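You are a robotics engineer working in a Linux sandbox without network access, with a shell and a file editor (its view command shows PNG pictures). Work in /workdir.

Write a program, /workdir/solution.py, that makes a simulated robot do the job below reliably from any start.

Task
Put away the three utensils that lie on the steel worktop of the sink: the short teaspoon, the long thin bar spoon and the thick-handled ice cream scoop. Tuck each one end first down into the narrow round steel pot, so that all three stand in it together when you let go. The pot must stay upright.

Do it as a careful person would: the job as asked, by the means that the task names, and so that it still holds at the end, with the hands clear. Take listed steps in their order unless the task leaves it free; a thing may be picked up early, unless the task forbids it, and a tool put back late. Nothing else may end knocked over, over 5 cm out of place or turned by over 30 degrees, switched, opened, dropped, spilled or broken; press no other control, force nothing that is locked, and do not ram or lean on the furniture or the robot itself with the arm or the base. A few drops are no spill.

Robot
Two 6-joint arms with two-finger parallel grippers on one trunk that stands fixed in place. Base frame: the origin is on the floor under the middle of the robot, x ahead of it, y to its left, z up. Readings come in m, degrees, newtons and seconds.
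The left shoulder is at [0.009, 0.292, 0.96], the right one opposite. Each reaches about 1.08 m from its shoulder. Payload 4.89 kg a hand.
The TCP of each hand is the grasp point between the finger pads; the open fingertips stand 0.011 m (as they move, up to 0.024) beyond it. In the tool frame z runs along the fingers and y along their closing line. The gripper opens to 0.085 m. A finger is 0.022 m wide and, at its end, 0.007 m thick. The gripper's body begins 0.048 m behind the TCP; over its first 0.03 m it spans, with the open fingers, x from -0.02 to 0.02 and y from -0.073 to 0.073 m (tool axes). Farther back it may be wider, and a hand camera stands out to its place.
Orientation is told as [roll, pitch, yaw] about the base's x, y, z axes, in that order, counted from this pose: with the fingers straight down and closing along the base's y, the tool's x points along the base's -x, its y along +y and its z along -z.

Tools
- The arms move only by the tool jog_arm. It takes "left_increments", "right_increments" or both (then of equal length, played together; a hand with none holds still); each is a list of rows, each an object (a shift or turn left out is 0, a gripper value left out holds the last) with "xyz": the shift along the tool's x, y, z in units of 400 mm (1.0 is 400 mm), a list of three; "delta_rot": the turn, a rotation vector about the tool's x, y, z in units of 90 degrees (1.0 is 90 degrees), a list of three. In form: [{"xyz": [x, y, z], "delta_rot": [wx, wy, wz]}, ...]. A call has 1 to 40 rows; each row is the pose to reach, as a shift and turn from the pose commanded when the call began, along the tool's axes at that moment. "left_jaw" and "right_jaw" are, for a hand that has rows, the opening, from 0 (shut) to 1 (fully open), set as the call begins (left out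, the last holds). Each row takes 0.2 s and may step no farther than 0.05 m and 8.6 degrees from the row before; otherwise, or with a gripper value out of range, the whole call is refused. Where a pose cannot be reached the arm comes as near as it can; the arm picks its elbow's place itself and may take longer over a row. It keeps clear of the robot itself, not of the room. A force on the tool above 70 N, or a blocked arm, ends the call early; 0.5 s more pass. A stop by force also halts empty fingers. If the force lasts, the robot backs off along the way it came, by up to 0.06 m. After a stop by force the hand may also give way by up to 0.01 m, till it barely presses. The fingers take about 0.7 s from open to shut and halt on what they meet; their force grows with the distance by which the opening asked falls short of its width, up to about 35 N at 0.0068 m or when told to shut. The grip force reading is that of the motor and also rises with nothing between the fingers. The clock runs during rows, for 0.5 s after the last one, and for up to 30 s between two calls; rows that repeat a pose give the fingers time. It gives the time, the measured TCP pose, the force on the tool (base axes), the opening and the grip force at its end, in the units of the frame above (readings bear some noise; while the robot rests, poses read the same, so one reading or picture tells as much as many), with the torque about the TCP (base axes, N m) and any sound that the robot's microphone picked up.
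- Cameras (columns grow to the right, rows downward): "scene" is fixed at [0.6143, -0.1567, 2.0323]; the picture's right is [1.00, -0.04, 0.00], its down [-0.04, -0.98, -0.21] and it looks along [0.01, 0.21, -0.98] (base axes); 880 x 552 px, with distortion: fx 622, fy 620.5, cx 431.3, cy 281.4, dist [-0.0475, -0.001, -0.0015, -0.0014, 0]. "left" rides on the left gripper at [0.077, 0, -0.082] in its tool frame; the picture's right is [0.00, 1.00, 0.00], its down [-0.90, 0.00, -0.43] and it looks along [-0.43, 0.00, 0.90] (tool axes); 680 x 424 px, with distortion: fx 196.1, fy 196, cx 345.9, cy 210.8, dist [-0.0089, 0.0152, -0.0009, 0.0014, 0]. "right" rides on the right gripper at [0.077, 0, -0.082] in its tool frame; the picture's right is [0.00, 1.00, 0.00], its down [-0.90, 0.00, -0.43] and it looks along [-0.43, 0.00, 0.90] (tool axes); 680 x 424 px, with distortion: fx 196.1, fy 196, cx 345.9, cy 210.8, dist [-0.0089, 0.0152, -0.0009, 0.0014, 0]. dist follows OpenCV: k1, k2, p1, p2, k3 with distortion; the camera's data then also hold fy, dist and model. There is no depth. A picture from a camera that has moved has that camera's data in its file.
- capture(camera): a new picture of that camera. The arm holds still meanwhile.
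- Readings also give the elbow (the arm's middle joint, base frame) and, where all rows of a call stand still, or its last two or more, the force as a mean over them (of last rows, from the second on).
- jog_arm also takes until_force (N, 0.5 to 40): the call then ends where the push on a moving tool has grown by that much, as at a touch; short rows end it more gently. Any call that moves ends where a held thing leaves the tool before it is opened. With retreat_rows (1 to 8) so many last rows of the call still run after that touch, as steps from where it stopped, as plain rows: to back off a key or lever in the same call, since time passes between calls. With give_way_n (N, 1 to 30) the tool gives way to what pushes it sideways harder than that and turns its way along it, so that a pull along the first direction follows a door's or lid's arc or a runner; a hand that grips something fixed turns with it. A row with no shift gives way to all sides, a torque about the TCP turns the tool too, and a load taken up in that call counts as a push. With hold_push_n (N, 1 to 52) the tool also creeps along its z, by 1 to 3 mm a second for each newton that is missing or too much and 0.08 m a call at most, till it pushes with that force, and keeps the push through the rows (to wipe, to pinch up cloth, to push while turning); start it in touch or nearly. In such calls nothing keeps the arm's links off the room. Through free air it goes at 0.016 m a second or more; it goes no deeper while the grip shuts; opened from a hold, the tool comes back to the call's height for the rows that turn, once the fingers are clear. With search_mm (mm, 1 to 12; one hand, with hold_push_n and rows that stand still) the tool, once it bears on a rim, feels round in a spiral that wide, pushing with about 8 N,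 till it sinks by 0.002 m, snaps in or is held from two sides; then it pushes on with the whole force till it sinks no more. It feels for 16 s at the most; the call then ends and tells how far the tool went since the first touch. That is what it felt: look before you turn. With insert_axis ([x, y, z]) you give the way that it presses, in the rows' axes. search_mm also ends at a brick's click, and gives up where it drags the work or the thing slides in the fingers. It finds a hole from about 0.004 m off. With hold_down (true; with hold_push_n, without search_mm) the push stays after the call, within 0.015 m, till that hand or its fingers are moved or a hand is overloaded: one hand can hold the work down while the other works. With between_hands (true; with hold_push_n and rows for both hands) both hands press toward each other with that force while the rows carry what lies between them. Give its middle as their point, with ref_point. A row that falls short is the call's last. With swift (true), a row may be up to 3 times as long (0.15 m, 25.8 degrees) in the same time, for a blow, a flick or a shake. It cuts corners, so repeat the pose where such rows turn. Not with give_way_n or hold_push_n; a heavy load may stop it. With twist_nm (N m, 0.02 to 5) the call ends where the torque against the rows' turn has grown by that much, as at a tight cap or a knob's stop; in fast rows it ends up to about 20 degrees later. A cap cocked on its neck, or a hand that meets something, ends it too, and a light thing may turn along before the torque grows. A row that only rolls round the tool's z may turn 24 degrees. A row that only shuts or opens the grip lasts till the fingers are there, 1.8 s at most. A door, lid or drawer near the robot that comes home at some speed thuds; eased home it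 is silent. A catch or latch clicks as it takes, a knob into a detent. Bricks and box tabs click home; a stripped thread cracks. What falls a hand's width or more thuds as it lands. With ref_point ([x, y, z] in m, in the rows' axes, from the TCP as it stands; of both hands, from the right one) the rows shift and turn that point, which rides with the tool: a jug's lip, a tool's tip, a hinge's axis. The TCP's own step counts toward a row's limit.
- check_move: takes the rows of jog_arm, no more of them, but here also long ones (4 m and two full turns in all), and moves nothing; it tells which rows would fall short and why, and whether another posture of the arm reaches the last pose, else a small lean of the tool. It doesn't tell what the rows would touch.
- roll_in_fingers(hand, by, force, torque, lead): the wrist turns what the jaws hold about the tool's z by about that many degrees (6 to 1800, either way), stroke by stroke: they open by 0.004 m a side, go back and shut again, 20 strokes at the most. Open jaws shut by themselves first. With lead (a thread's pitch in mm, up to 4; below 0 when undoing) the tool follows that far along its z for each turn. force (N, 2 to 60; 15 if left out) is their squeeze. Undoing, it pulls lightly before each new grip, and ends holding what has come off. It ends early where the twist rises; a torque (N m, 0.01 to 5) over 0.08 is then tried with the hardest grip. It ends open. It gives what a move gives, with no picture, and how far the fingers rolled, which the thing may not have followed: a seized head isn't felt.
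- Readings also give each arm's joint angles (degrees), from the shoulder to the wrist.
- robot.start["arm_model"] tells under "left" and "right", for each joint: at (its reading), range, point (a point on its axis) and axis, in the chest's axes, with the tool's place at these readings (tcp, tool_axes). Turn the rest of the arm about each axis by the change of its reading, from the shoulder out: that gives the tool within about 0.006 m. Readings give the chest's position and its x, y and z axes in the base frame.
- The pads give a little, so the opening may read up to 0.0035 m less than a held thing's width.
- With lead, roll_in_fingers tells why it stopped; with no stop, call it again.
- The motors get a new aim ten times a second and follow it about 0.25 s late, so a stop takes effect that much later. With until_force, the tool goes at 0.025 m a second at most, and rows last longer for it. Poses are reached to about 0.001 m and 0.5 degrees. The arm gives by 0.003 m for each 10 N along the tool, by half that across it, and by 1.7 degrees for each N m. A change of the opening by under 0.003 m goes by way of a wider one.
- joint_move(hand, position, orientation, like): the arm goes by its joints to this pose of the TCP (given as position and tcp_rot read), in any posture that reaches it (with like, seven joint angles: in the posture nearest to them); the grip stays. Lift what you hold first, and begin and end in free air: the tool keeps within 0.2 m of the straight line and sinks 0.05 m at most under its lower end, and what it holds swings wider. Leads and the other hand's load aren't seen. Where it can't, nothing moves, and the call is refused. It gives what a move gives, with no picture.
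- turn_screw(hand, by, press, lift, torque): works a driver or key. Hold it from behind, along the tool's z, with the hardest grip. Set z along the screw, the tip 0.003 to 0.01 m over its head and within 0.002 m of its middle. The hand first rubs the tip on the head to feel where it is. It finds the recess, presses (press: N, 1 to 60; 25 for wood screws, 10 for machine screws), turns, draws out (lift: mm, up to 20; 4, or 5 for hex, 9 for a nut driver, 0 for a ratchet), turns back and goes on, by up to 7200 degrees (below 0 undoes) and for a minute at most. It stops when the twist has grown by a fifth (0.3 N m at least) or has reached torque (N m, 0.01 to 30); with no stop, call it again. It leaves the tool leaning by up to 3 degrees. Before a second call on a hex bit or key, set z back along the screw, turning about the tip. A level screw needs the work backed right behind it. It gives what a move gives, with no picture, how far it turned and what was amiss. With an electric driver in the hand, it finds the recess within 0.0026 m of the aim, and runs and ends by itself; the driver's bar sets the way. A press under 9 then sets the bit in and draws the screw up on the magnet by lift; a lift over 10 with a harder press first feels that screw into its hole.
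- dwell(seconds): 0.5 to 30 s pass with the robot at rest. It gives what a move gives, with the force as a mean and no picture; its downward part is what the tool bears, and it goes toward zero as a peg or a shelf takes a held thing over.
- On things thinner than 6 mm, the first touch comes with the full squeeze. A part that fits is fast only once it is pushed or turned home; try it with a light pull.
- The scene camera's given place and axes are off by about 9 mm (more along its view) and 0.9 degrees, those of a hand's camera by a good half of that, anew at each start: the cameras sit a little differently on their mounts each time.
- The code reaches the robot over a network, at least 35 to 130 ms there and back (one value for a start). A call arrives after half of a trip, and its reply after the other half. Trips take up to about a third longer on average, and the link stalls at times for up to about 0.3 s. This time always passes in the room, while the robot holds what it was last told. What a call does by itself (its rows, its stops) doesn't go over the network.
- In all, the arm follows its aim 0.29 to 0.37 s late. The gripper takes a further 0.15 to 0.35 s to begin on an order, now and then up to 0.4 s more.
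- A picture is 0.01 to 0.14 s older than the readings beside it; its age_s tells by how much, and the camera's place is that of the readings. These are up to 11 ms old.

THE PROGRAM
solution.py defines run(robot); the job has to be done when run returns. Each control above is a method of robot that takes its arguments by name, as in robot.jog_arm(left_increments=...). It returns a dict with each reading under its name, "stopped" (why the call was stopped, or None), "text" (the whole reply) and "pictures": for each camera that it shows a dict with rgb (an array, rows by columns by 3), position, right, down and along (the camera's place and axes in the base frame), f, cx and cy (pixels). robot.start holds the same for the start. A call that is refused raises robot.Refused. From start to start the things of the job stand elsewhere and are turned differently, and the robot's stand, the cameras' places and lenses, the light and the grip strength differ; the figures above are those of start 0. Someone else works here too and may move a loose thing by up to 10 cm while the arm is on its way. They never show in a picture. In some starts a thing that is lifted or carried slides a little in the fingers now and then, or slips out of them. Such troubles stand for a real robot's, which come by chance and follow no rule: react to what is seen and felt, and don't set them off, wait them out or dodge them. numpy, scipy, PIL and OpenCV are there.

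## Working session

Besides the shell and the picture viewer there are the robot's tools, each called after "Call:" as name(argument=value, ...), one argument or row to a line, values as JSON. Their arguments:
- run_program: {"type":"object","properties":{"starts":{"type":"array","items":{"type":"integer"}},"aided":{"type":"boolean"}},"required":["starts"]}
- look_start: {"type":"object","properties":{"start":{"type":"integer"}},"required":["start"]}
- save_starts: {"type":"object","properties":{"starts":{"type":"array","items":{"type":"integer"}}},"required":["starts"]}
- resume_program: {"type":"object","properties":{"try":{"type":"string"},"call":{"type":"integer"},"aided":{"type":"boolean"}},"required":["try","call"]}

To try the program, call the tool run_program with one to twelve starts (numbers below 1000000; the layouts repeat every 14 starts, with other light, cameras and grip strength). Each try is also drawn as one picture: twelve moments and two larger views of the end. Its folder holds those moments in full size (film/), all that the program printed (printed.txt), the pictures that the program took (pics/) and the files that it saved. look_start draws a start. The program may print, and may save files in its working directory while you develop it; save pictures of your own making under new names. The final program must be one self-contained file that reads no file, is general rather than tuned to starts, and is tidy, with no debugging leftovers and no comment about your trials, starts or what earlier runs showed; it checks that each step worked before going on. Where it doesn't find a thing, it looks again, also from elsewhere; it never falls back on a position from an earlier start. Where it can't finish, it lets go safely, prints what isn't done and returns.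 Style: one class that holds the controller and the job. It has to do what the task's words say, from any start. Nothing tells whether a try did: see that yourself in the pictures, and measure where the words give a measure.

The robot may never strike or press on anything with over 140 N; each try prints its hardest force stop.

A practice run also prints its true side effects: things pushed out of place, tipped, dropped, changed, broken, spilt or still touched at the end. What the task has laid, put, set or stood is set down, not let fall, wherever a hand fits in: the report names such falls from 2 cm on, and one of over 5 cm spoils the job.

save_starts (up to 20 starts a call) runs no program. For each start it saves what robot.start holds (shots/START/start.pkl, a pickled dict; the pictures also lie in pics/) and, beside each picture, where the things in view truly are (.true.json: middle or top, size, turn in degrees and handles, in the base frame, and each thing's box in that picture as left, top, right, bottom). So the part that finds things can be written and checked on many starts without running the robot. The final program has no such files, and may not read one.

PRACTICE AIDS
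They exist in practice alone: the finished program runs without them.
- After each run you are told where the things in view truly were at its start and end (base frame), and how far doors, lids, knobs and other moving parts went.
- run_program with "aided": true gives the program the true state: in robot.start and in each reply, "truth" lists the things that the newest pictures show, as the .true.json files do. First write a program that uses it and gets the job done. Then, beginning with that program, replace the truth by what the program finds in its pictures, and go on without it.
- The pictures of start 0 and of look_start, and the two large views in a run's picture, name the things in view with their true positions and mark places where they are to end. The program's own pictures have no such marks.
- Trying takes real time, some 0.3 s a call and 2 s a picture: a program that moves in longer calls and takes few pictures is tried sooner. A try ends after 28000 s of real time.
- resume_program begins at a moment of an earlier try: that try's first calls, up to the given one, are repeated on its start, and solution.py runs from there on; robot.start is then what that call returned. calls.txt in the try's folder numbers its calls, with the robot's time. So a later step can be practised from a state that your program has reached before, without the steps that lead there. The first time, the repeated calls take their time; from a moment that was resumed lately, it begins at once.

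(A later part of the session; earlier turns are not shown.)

```bash
cd /workdir; cat dev/p4_job.py; cat dev/tail.py
```

```text
# ---------------------------------------------------------------- the job

SURE, LIKELY = 0.6, 0.42  # scores of a fit
CLOSE, ROUGH = 0.005, 0.035  # how far off a place may be after a close look, and from the scene camera


class Job:
    """Controls the robot and does the job. A step that does not work raises RuntimeError.

    Each thing is known as an item whose state is missing, lying, held or standing; its pose is
    given in the base frame, but in the tool frame while held and from the pot's foot while standing.
    """

    def __init__(self, robot):
        self.robot, self.now = robot, robot.start
        self.arms = {hand: read_arm(robot.start, hand) for hand in HANDS}
        self.mounts = {hand: camera_mount(make_view(robot.start["pictures"][hand]), self.tool(hand)) for hand in HANDS}
        self.items = {thing.name: Record(shape=thing, state="missing", pose=None, error=np.inf, shown=False)
                      for thing in (POT, BAR_SPOON, SCOOP, TEASPOON)}
        self.pot = self.items[POT.name]
        self.utensils = [self.items[thing.name] for thing in UTENSILS]
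        self.hand, self.load = None, None
        self.spots = grid(np.arange(0.6, 1.25, 0.01), np.arange(-0.6, 0.8, 0.01), [WORKTOP])[None]
        self.orange = np.zeros(self.spots.shape[:2])
        self.rested = []

    # ------------------------------------------------------------ what is known

    def tool(self, hand):
        turn = Rotation.from_euler("xyz", self.now[f"{hand}_tcp_rot"], degrees=True).as_matrix()
        return pose(self.now[f"{hand}_position"], turn @ FINGERS_DOWN)

    def gap(self, hand):
        return float(np.clip(self.now[f"{hand}_finger_gap"], 0, FULL_GAP))

    def where(self, item):
        if item.state == "held":
            return self.tool(self.hand) @ item.pose
        return self.pot.pose @ item.pose if item.state == "standing" else item.pose

    def body(self, hand):
        """The centres and radii of balls that cover an arm with its hand."""
        q = np.delete(self.now[f"{hand}_joint angles"], 2) * DEG
        _, centres, radii = posture(self.arms[hand], q)
        balls = np.vstack(hand_balls(self.gap(hand)))
        return np.vstack([centres, carry(self.tool(hand), balls[:, :3])]), np.r_[radii, balls[:, 3]]

    def room(self, without=None, arms=True):
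        """What the working arm has to keep clear of; what is only roughly known is taken larger."""
        room = Record(posts=[TAP_ZONE], pot=None, balls=[])
        if self.orange.max() > 1:
            room.posts.append((self.spots[0, self.orange.argmax()], BOTTLE_RADIUS, WORKTOP + BOTTLE_HEIGHT))
        for item in self.items.values():
            if item.pose is None or item is without or item is self.load:
                continue
            doubt = np.clip((self.pot if item.state == "standing" else item).error - CLOSE, 0, ROUGH)
            if item is not self.pot:
                room.balls.append((carry(self.where(item), item.shape.balls), item.shape.radii + doubt))
                continue
            room.pot = place(item.pose)
            if doubt:
                room.posts.append((room.pot, POT_RADIUS + doubt, WORKTOP + POT_HEIGHT))
        if arms:
            room.balls += [self.body(hand) for hand in HANDS if hand != self.hand]
        return room

    # ------------------------------------------------------------ moving

    def send(self, poses, gap=None, touch=None):
        """Runs the working hand through the poses. With touch, it stops at that force and tells if it did."""
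        hand = self.hand
        poses = np.concatenate([poses, poses[-1:]])
        while len(poses):
            count = min(40, np.searchsorted(stride(poses, 1.0), 22))
            steps, goal, poses = np.linalg.inv(self.tool(hand)) @ poses[:count], poses[count - 1], poses[count:]
            turns = Rotation.from_matrix(steps[:, :3, :3]).as_rotvec() / (90 * DEG)
            order = {f"{hand}_increments": [{"xyz": shift.tolist(), "delta_rot": turn.tolist()}
                                            for shift, turn in zip(place(steps) / 0.4, turns)]}
            if gap is not None:
                order[f"{hand}_jaw"] = min(1.0, gap / FULL_GAP)
            if touch:
                order["until_force"] = touch
            self.now = self.robot.jog_arm(**order)
            stopped = self.now["stopped"] or ""
            if self.load and (self.gap(hand) < 0.4 * self.load.width or "left the tool" in stopped):
                self.lose_load()
            if touch and "as much as was asked" in stopped:
                return True
            if stopped or np.linalg.norm(place(self.tool(hand)) - place(goal)) > 0.012:
                raise RuntimeError(f"the {hand} hand did not get there: {stopped or 'it fell short'}")
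        return False

    def lose_load(self):
        item, self.load = self.load, None
        centre = place(self.where(item))
        item.state, item.pose, item.error = "missing", lying(*centre[:2], azimuth(self.where(item)[:3, 0])), np.inf
        raise RuntimeError(f"the {item.shape.name} slipped out")

    def shift(self, goal, step=0.015, **options):
        return self.send(rows_along(straight(self.tool(self.hand), goal), step), **options)

    def set_fingers(self, gap):
        self.now = self.robot.jog_arm(**{f"{self.hand}_increments": [{}], f"{self.hand}_jaw": min(1.0, gap / FULL_GAP)})

    def route(self, goal, gap=None):
        return plan_route(self.arms[self.hand], self.tool(self.hand), goal, gap or self.gap(self.hand),
                          self.room(), self.load)

    def travel(self, goal, gap=None, legs=None):
        legs = legs or self.route(goal, gap)
        if not legs:
            raise RuntimeError(f"no free way for the {self.hand} hand")
        self.send(np.concatenate([rows_along(leg, 0.028 if self.load else 0.038) for leg in legs]), gap)

    def park(self, hand):
        self.hand = hand
        if np.linalg.norm(place(self.tool(hand)) - place(parked(self.arms[hand]))) > 0.02:
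            self.travel(parked(self.arms[hand]))

    def work_with(self, hand):
        self.park(HANDS[hand == "left"])
        self.hand = hand

    # ------------------------------------------------------------ seeing

    def view(self, camera, picture=None):
        view = make_view(picture or self.robot.capture(camera=camera)["pictures"][camera])
        view.error = ROUGH if camera == "scene" else 0
        for hand in HANDS:
            if hand == camera:
                view.pose = self.tool(hand) @ self.mounts[hand]
                cover_fingers(view, self.tool(hand), self.gap(hand))
            else:
                cover(view, *self.body(hand))
        self.orange += orange_votes(view, self.spots)
        return view

    def apart(self, view, item):
        """The view with the other things covered, so that they are not taken for this one."""
        view = Record(**{**vars(view), "clear": view.clear.copy()})
        for other in self.items.values():
            known = other.state != "missing" and (other.shown or other.error < 0.015)
            behind = other.state == "lying" and other is not self.pot and item is self.pot
            if other is not item and known and not behind and not (other is self.pot and item.state == "standing"):
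                cover(view, carry(self.where(other), other.shape.balls), other.shape.radii)
        return view

    def note(self, view, item, found):
        """Takes a fit of a thing on the worktop, if it is a better one or shows that the thing has moved."""
        sight = place(view.pose) - place(found.pose)
        error = view.error or 0.012 * (sight @ sight) / sight[2]
        ends = item.shape.balls[[0, -1]]
        moved = item.state != "lying" or (flat_distance(carry(found.pose, ends), carry(item.pose, ends)).max()
                                          > 1.5 * (error + item.error))
        item.shown = found.score > (SURE if moved and item.error < ROUGH else LIKELY)
        if item.shown and (moved or error < 1.3 * item.error):
            item.state, item.error = "lying", error
            item.pose = lying(*place(found.pose)[:2], azimuth(found.pose[:3, 0]))

    def track(self, view, item, spot=None):
        """Looks for a thing on the worktop where it was last seen and round about, or round about spot."""
        view, fits = self.apart(view, item), []
        if spot is None:
            spot = place(item.pose)
            if match(view, item.shape, item.pose[None])[1][0] @ item.shape.weights < 0.45 or (
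                    not view.error and np.linalg.norm(spot - place(view.pose)) > 0.55):
                return
        if item.state == "lying":
            fits.append(fit_lying(view, item.shape, item.pose, 0.002))
        if not fits or fits[0].score < SURE or item.error > 0.015:
            fits += search(view, item.shape, spot, (0.14, 0.14))
        if fits:
            self.note(view, item, max(fits, key=lambda found: found.score))

    def track_standing(self, view, item):
        found = fit_standing(self.apart(view, item), item.shape, place(self.pot.pose))
        item.shown = found.score > LIKELY
        if item.shown:
            item.pose = np.linalg.inv(self.pot.pose) @ found.pose

    def observe(self, sought=None, spot=None):
        """Takes a picture with the working hand's camera and brings up to date all that it shows."""
        view, tool = self.view(self.hand), self.tool(self.hand)
        for item in self.items.values():
            item.shown = False
        if self.load:
            found = fit_held(view, self.load.shape, self.where(self.load), tool, self.gap(self.hand))
            self.load.shown = found.score > LIKELY
            if self.load.shown:
                self.load.pose = np.linalg.inv(tool) @ found.pose
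        for item in self.items.values():
            if item is sought or item.state == "lying":
                self.track(view, item, spot if item is sought else None)
        for item in self.utensils:
            if item.state == "standing" and sought is self.pot and self.pot.shown:
                self.track_standing(view, item)

    def look_at(self, item, spot, earlier=(), then=None):
        """Seeks a thing at a spot from close by, away from earlier tool poses and on the way to the pose then."""
        room, choices = self.room(arms=False), []
        target = spot + (POT_HEIGHT if item is self.pot else 0) * EZ
        for hand in [self.hand] if self.load else HANDS:
            arm = self.arms[hand]
            T, cost = viewpoints(arm, target, (-0.55, 0.55) if self.load else (0,))
            free, slack = free_space(arm, T, self.gap(hand) if self.load else FULL_GAP, room, self.load)
            cost += lack(free, 0.05, 0.025) + 0.4 * joint_travel(arm, self.tool(hand), T) + (hand != self.hand)
            if then is not None:
                cost += 0.6 * joint_travel(arm, T, then) + lack(place(T @ self.load.pose)[:, 0], 0.72, 0.06)
            for before in earlier:
                cost += lack(np.linalg.norm(place(T @ pose(HAND_CAMERA)) - place(before @ pose(HAND_CAMERA)), axis=1), 0.15, 0.07)
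            cost[(free < 0.02) | (slack < 3 * DEG)] = np.inf
            choices += [(cost[i], hand, T[i]) for i in np.argsort(cost)[:4] if cost[i] < np.inf]
        for _, hand, T in sorted(choices, key=lambda choice: choice[0]):
            self.work_with(hand)
            gap = None if self.load else FULL_GAP
            if legs := self.route(T, gap):
                self.travel(T, gap, legs)
                self.observe(item, spot)
                return T
        raise RuntimeError("no place to look from")

    def candidates(self, view, item):
        """Where on the whole worktop the view suggests that a thing is, the likeliest first."""
        return search(self.apart(view, item), item.shape, WORK_CENTRE, WORK_REACH, 10)

    def places_to_search(self, item):
        if item.pose is not None:
            yield place(item.pose)
        for hand in HANDS:
            self.park(hand)
        for found in self.candidates(self.view("scene"), item)[:3]:
            yield place(found.pose)
        if item.pose is not None:
            yield place(item.pose)
        yield from WORK_CENTRE + grid((-0.1, 0.12), (0, -0.24, 0.24), [0])

    def find(self, item, error):
        """Looks until a thing's place is known to within error."""
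        earlier, places = [], self.places_to_search(item)
        for _ in range(14):
            if item.state == "lying" and item.error <= error:
                return
            spot = place(item.pose) if earlier and item.shown else next(places, None)
            if spot is None:
                break
            earlier.append(self.look_at(item, spot, () if item.shown else earlier))
        raise RuntimeError(f"the {item.shape.name} was not found")

    def get_ready(self):
        """Takes stock from the first pictures."""
        pictures = self.robot.start["pictures"]
        for hand in HANDS:
            self.view(hand, pictures[hand])
        view = self.view("scene", pictures["scene"])
        for item in self.items.values():
            for found in self.candidates(view, item)[:1]:
                self.note(view, item, found)
            if item.shown:
                self.rested.append(place(item.pose))

    # ------------------------------------------------------------ handling

    def holds_that_fit(self, item):
        """The hands and holds with which a utensil could go into the pot, and a cost of each."""
        room, costs, fitting = self.room(without=item, arms=False), {}, []
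        for hand, hold in itertools.product(HANDS, holds_for_pot(item.shape)):
            if (hand, hold.kind) not in costs:
                load = Record(shape=item.shape, pose=np.linalg.inv(hold.tool))
                costs[hand, hold.kind] = plan_insertion(self.arms[hand], load, hold.width, room).cost
            fitting.append((costs[hand, hold.kind] + hold.cost, hand, hold))
        return [choice for choice in fitting if choice[0] < np.inf]

    def best_hold(self, item, choices, poses):
        """For each pose that a utensil may lie at, the least cost of picking it up, and by which choice."""
        room = self.room(without=item, arms=False)
        costs = np.array([cost + grasp_cost(self.arms[hand], poses @ hold.tool, hold.width, room)
                          for cost, hand, hold in choices])
        return costs.min(0), costs.argmin(0)

    def pick_up(self, item, hand, hold):
        self.work_with(hand)
        opening = hold.width + PLAY
        self.travel(item.pose @ hold.tool @ pose(-0.07 * EZ), opening + 0.02)
        for back in (0.07, 0.03):
            before = item.pose
            self.observe()
            grasp = item.pose @ hold.tool
            if not item.shown:
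                item.error = np.inf
                raise RuntimeError(f"the {item.shape.name} is not where it was")
            if (flat_distance(place(grasp), place(before @ hold.tool)) > back / 3
                    or grasp_cost(self.arms[hand], grasp, hold.width, self.room(without=item)) == np.inf):
                raise RuntimeError(f"the {item.shape.name} lies otherwise than planned for")
            if back > 0.03:
                self.shift(grasp @ pose(-0.03 * EZ), gap=opening)
        self.shift(grasp @ pose(-0.012 * EZ), 0.005, touch=3)
        depth = (lowest_corner(grasp, opening) - WORKTOP + 0.002) / -grasp[2, 2]
        if self.shift(grasp @ pose(depth * EZ), 0.002, touch=3):
            height = lowest_corner(self.tool(hand), opening) - WORKTOP
            if height > 0.004:
                self.shift(grasp @ pose(-0.05 * EZ))
                item.error = np.inf
                raise RuntimeError(f"the fingers met something beside the {item.shape.name}")
            grasp = pose(height * EZ) @ grasp
        for _ in range(3):
            self.shift(grasp, 0.003)
            if abs(self.tool(hand)[2, 3] - grasp[2, 3]) < 0.0005:
                break
        self.set_fingers(0)
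        if abs(self.gap(hand) - hold.width) > 0.0015 + 0.15 * hold.width:
            self.set_fingers(opening)
            self.shift(grasp @ pose(-0.05 * EZ))
            item.error = np.inf
            raise RuntimeError(f"the fingers did not get the {item.shape.name}")
        item.pose = np.linalg.inv(self.tool(hand)) @ item.pose
        item.pose[1, 3] = 0
        item.state, item.width, self.load = "held", self.gap(hand), item
        self.shift(pose(0.04 * EZ) @ self.tool(hand), 0.01)
        self.observe()

    def let_go(self, state):
        item, self.load = self.load, None
        frame = self.pot.pose if state == "standing" else pose()
        item.pose, item.state = np.linalg.inv(frame) @ self.where(item), state
        self.set_fingers(item.width + PLAY)
        self.shift(self.tool(self.hand) @ pose(-0.05 * EZ), 0.008)

    def lay_down(self, choices=None):
        """Lays the load on a free part of the worktop, if possible where one of the choices can pick it up."""
        item, arm, rng = self.load, self.arms[self.hand], np.random.default_rng(0)
        spots = rng.dirichlet(np.ones(len(self.rested)), 2000) @ np.array(self.rested)
        poses = lying(spots[:, 0], spots[:, 1], rng.uniform(0, 2 * np.pi, len(spots)))
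        tools, room = poses @ np.linalg.inv(item.pose), self.room()
        free = clearance(carry(poses, item.shape.balls), item.shape.radii, room, False)
        cost = (grasp_cost(arm, tools, item.width, room) + lack(free, 0.06, 0.02) + np.where(free < 0.015, np.inf, 0)
                + lack(carry(poses, item.shape.balls)[..., 0].min(1), 0.72, 0.03)
                + 0.3 * joint_travel(arm, self.tool(self.hand), tools))
        order = np.argsort(cost)[:min(400, np.isfinite(cost).sum())]
        if not len(order):
            raise RuntimeError(f"no place to lay the {item.shape.name} down")
        if choices:
            order = order[np.argsort(cost[order] + np.minimum(self.best_hold(item, choices, poses[order])[0], 1e3))]
        goal = tools[order[0]]
        goal = pose(max(0, WORKTOP - lowest_corner(goal, item.width)) * EZ) @ goal
        self.travel(pose(0.04 * EZ) @ goal)
        if not self.shift(pose(0.008 * EZ) @ goal, 0.005, touch=3):
            self.shift(pose(-0.003 * EZ) @ goal, 0.002, touch=3)
        self.let_go("lying")
        item.pose, item.error = lying(*place(item.pose)[:2], azimuth(item.pose[:3, 0])), 0.01

    def plan_way_in(self, guess=None):
        plan = plan_insertion(self.arms[self.hand], self.load, self.load.width, self.room(), guess)
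        if plan.cost == np.inf:
            if guess is not None:
                return self.plan_way_in()
            raise RuntimeError(f"no way into the pot for the {self.load.shape.name} as it is held")
        plan.tools = plan.way @ np.linalg.inv(self.load.pose)
        return plan

    def stand_in_pot(self):
        item, plan, earlier = self.load, self.plan_way_in(), []
        while not (earlier and self.pot.shown and self.pot.error < CLOSE and item.shown):
            if len(earlier) == 4:
                self.pot.error = self.pot.error if self.pot.shown else np.inf
                raise RuntimeError(f"the pot and the {item.shape.name} in the hand were not seen together")
            earlier.append(self.look_at(self.pot, place(self.pot.pose), earlier, plan.tools[-1]))
        plan = self.plan_way_in(plan.values)
        self.travel(plan.tools[-1])
        self.shift(plan.tools[-2])
        before = place(self.pot.pose)
        self.observe()
        if flat_distance(before, place(self.pot.pose)) > 0.01:
            raise RuntimeError("the pot has moved")
        plan = self.plan_way_in(plan.values)
        entry, end = plan.tools[4], plan.tools[0]
        self.shift(plan.tools[-2])
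        met = (self.shift(entry, 0.004, touch=2.5) or self.shift(straight(end, entry)([0.08])[0], 0.003, touch=2.5)
               or self.shift(pose(-0.003 * EZ) @ end, 0.0015, touch=2.5))
        if met and self.tool(self.hand)[2, 3] > end[2, 3] + 0.02:
            self.shift(entry, 0.005)
            self.shift(plan.tools[-1])
            raise RuntimeError(f"the {item.shape.name} caught on the way in")
        self.let_go("standing")

    def check_pot(self, items):
        """Looks at the pot until these utensils have been seen standing in it."""
        earlier = []
        while items and len(earlier) < 3:
            earlier.append(self.look_at(self.pot, place(self.pot.pose), earlier))
            items = [item for item in items if not item.shown]
        return items

    def put_away(self, item):
        """Takes a utensil one step on: into the pot, or to where it can be picked up for that."""
        if not self.load:
            self.find(self.pot, CLOSE)
            self.find(item, 0.015)
            choices = self.holds_that_fit(item)
            if not choices:
                raise RuntimeError(f"no way into the pot for the {item.shape.name}")
            (cost,), (best,) = self.best_hold(item, choices, item.pose[None])
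            if cost > min(choice[0] for choice in choices) + 6:
                others = [(hold.cost, hand, hold) for hand in HANDS for hold in holds_for_shifting(item.shape)]
                (cost,), (best,) = self.best_hold(item, others, item.pose[None])
                if cost == np.inf:
                    raise RuntimeError(f"the {item.shape.name} is out of reach")
                self.pick_up(item, *others[best][1:])
                self.lay_down(choices)
                return
            self.pick_up(item, *choices[best][1:])
        self.stand_in_pot()
        self.check_pot([item])

    def run(self):
        self.get_ready()
        for item in self.utensils:
            for attempt in range(8):
                try:
                    self.put_away(item)
                except (RuntimeError, self.robot.Refused) as trouble:
                    print(trouble)
                    if self.load and attempt % 2:
                        self.lay_down()
                if item.state == "standing":
                    break
        for hand in HANDS:
            self.park(hand)


def run(robot):
    Job(robot).run()


# ================= development tail (not part of the final program)
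import pickle, time, traceback
np.set_printoptions(precision=4, suppress=True, linewidth=220)
_S = Record(truth={}, n=0, job=None)

def _truth(r):
    t = r.get('truth')
    if t:
        t = t['things'] if isinstance(t, dict) else t
        _S.truth = {th['name']: th for th in t}
    return r

class _Robot:
    def __init__(s, r): s.r = r; s.start = r.start; s.Refused = r.Refused; s.calls = 0; _truth(r.start)
    def jog_arm(s, **k):
        s.calls += 1
        r = s.r.jog_arm(**k); h = 'left' if 'left_increments' in k else 'right'
        if r['stopped'] or 'until_force' in k or 'sound' in r['text']:
            print(f"    [{s.calls}] t={r['time']} rows {len(k[h+'_increments'])} pos {r[h+'_position']} F {r[h+'_force']} gap {r[h+'_finger_gap']} :: {(r['stopped'] or '')[:70]} {r.get('sound') or ''}")
        return r
    def capture(s, camera):
        s.calls += 1
        r = _truth(s.r.capture(camera=camera)); _S.pic = r['pictures'][camera]; _S.cam = camera
        return r

def _state(job):
    return dict(items={k: {a: b for a, b in vars(v).items() if a != 'shape'} for k, v in job.items.items()}, hand=job.hand,
                load=job.load.shape.name if job.load else None, mounts=dict(job.mounts),
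                now={k: v for k, v in job.now.items() if k not in ('pictures', 'truth', 'arm_model')})

def _report(job):
    out = []
    for k, it in job.items.items():
        if it.pose is None: continue
        T = job.where(it); s = f"{k.split()[-1] if k[0]!='b' else 'bar'}:{it.state[0]}{'*' if it.shown else ''}"
        th = _S.truth.get(k)
        if th and it.shown:
            c = carry(T, np.array([[0, 0, {'p': .05, 't': .007, 'i': .013, 'b': .0035}[k[0]]]]))[0]
            s += f" d{np.round((c - th['centre']) * 1000).astype(int).tolist()}"
            if k != 'pot': s += f" yaw{(np.degrees(azimuth(T[:3, 0])) - th['yaw'] + 180) % 360 - 180:+.0f} el{np.degrees(np.arcsin(T[2, 0])):.0f}/{th['tilt']}"
        if it.state == 'lying': s += f" e{it.error * 1000:.0f}"
        out.append(s)
    return ' | '.join(out)

def _wrap(name, before=None, after=None):
    f = getattr(Job, name)
    def g(self, *a, **k):
        if before: before(self, *a, **k)
        r = f(self, *a, **k)
        if after: after(self, r, *a, **k)
        return r
    setattr(Job, name, g)

def _pre_obs(self, *a, **k): _S.before = pickle.dumps(_state(self)); _S.scores = []
def _post_obs(self, r, *a, **k):
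    if 'steel spoon pot' in _S.truth: _S.truth['pot'] = _S.truth['steel spoon pot']
    pic = dict(_S.pic); pic['rgb'] = cv2.imencode('.png', np.asarray(pic['rgb']))[1]
    pickle.dump(dict(pic=pic, cam=_S.cam, truth=_S.truth, before=pickle.loads(_S.before), after=_state(self),
                     sought=a[0].shape.name if a else None, spot=a[1] if a else None), open(f'obs{_S.n:03d}.pkl', 'wb'))
    print(f"  obs{_S.n:03d} [{self.robot.calls}] t={self.now['time']} {_S.cam} {_report(self)}  {' '.join(_S.scores)}"); _S.n += 1
_wrap('observe', _pre_obs, _post_obs)
_S.scores = []
_wrap('note', lambda self, v, it, f: _S.scores.append(f"{it.shape.name[0]}{f.score:.2f}"))
def _scored(name, tag):
    f = globals()[name]
    def g(*a, **k):
        r = f(*a, **k); _S.scores.append(f"{tag}{a[1].name[0]}{r.score:.2f}" + (str(np.round(r.values[[0, 2, 3]] * [1000, 1000, 57.3]).astype(int).tolist()) if tag == 'H' else '')); return r
    globals()[name] = g
_scored('fit_held', 'H'); _scored('fit_standing', 'S')
def _post_ready(self, r):
    _S.truth['pot'] = _S.truth.get('steel spoon pot')
    print('ready', _report(self), _S.scores, [np.round(place(c) * 1000, 1).tolist() for c in self.mounts.values()], self.room(arms=False).posts[1:2])
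_wrap('get_ready', None, _post_ready)
_wrap('pick_up', lambda self, it, hand, hold: print('PICK', it.shape.name, hand, hold.kind, f'cost {hold.cost:.1f} t={self.now["time"]}'), lambda self, r, it, *a: print('  width', it.width))
_wrap('lay_down', lambda self, *a: print('LAY DOWN'))
_wrap('let_go', lambda self, s: print('LET GO', s, f'[{self.robot.calls}]'))
def _post_plan(self, plan, *a):
    al = (plan.way[0] @ self.load.shape.spine)[:3, 0]; z = plan.tools[0][:3, 2]
    print(f"  plan cost {plan.cost:.1f} lean {np.degrees(np.arccos(al[2])):.0f} dir {np.degrees(azimuth(al)):.0f} tool az {np.degrees(azimuth(z)):.0f} el {np.degrees(np.arcsin(-z[2])):.0f} v {np.round(plan.values[:6] * 1000).astype(int).tolist()} end {place(plan.tools[0])}")
_wrap('plan_way_in', None, _post_plan)

def run(robot):
    t0 = time.process_time()
    job = Job(_Robot(robot))
    try: job.run()
    except Exception: print(traceback.format_exc())
    print('END t', job.now['time'], 'cpu', round(time.process_time() - t0), {k: v.state for k, v in job.items.items()})
```

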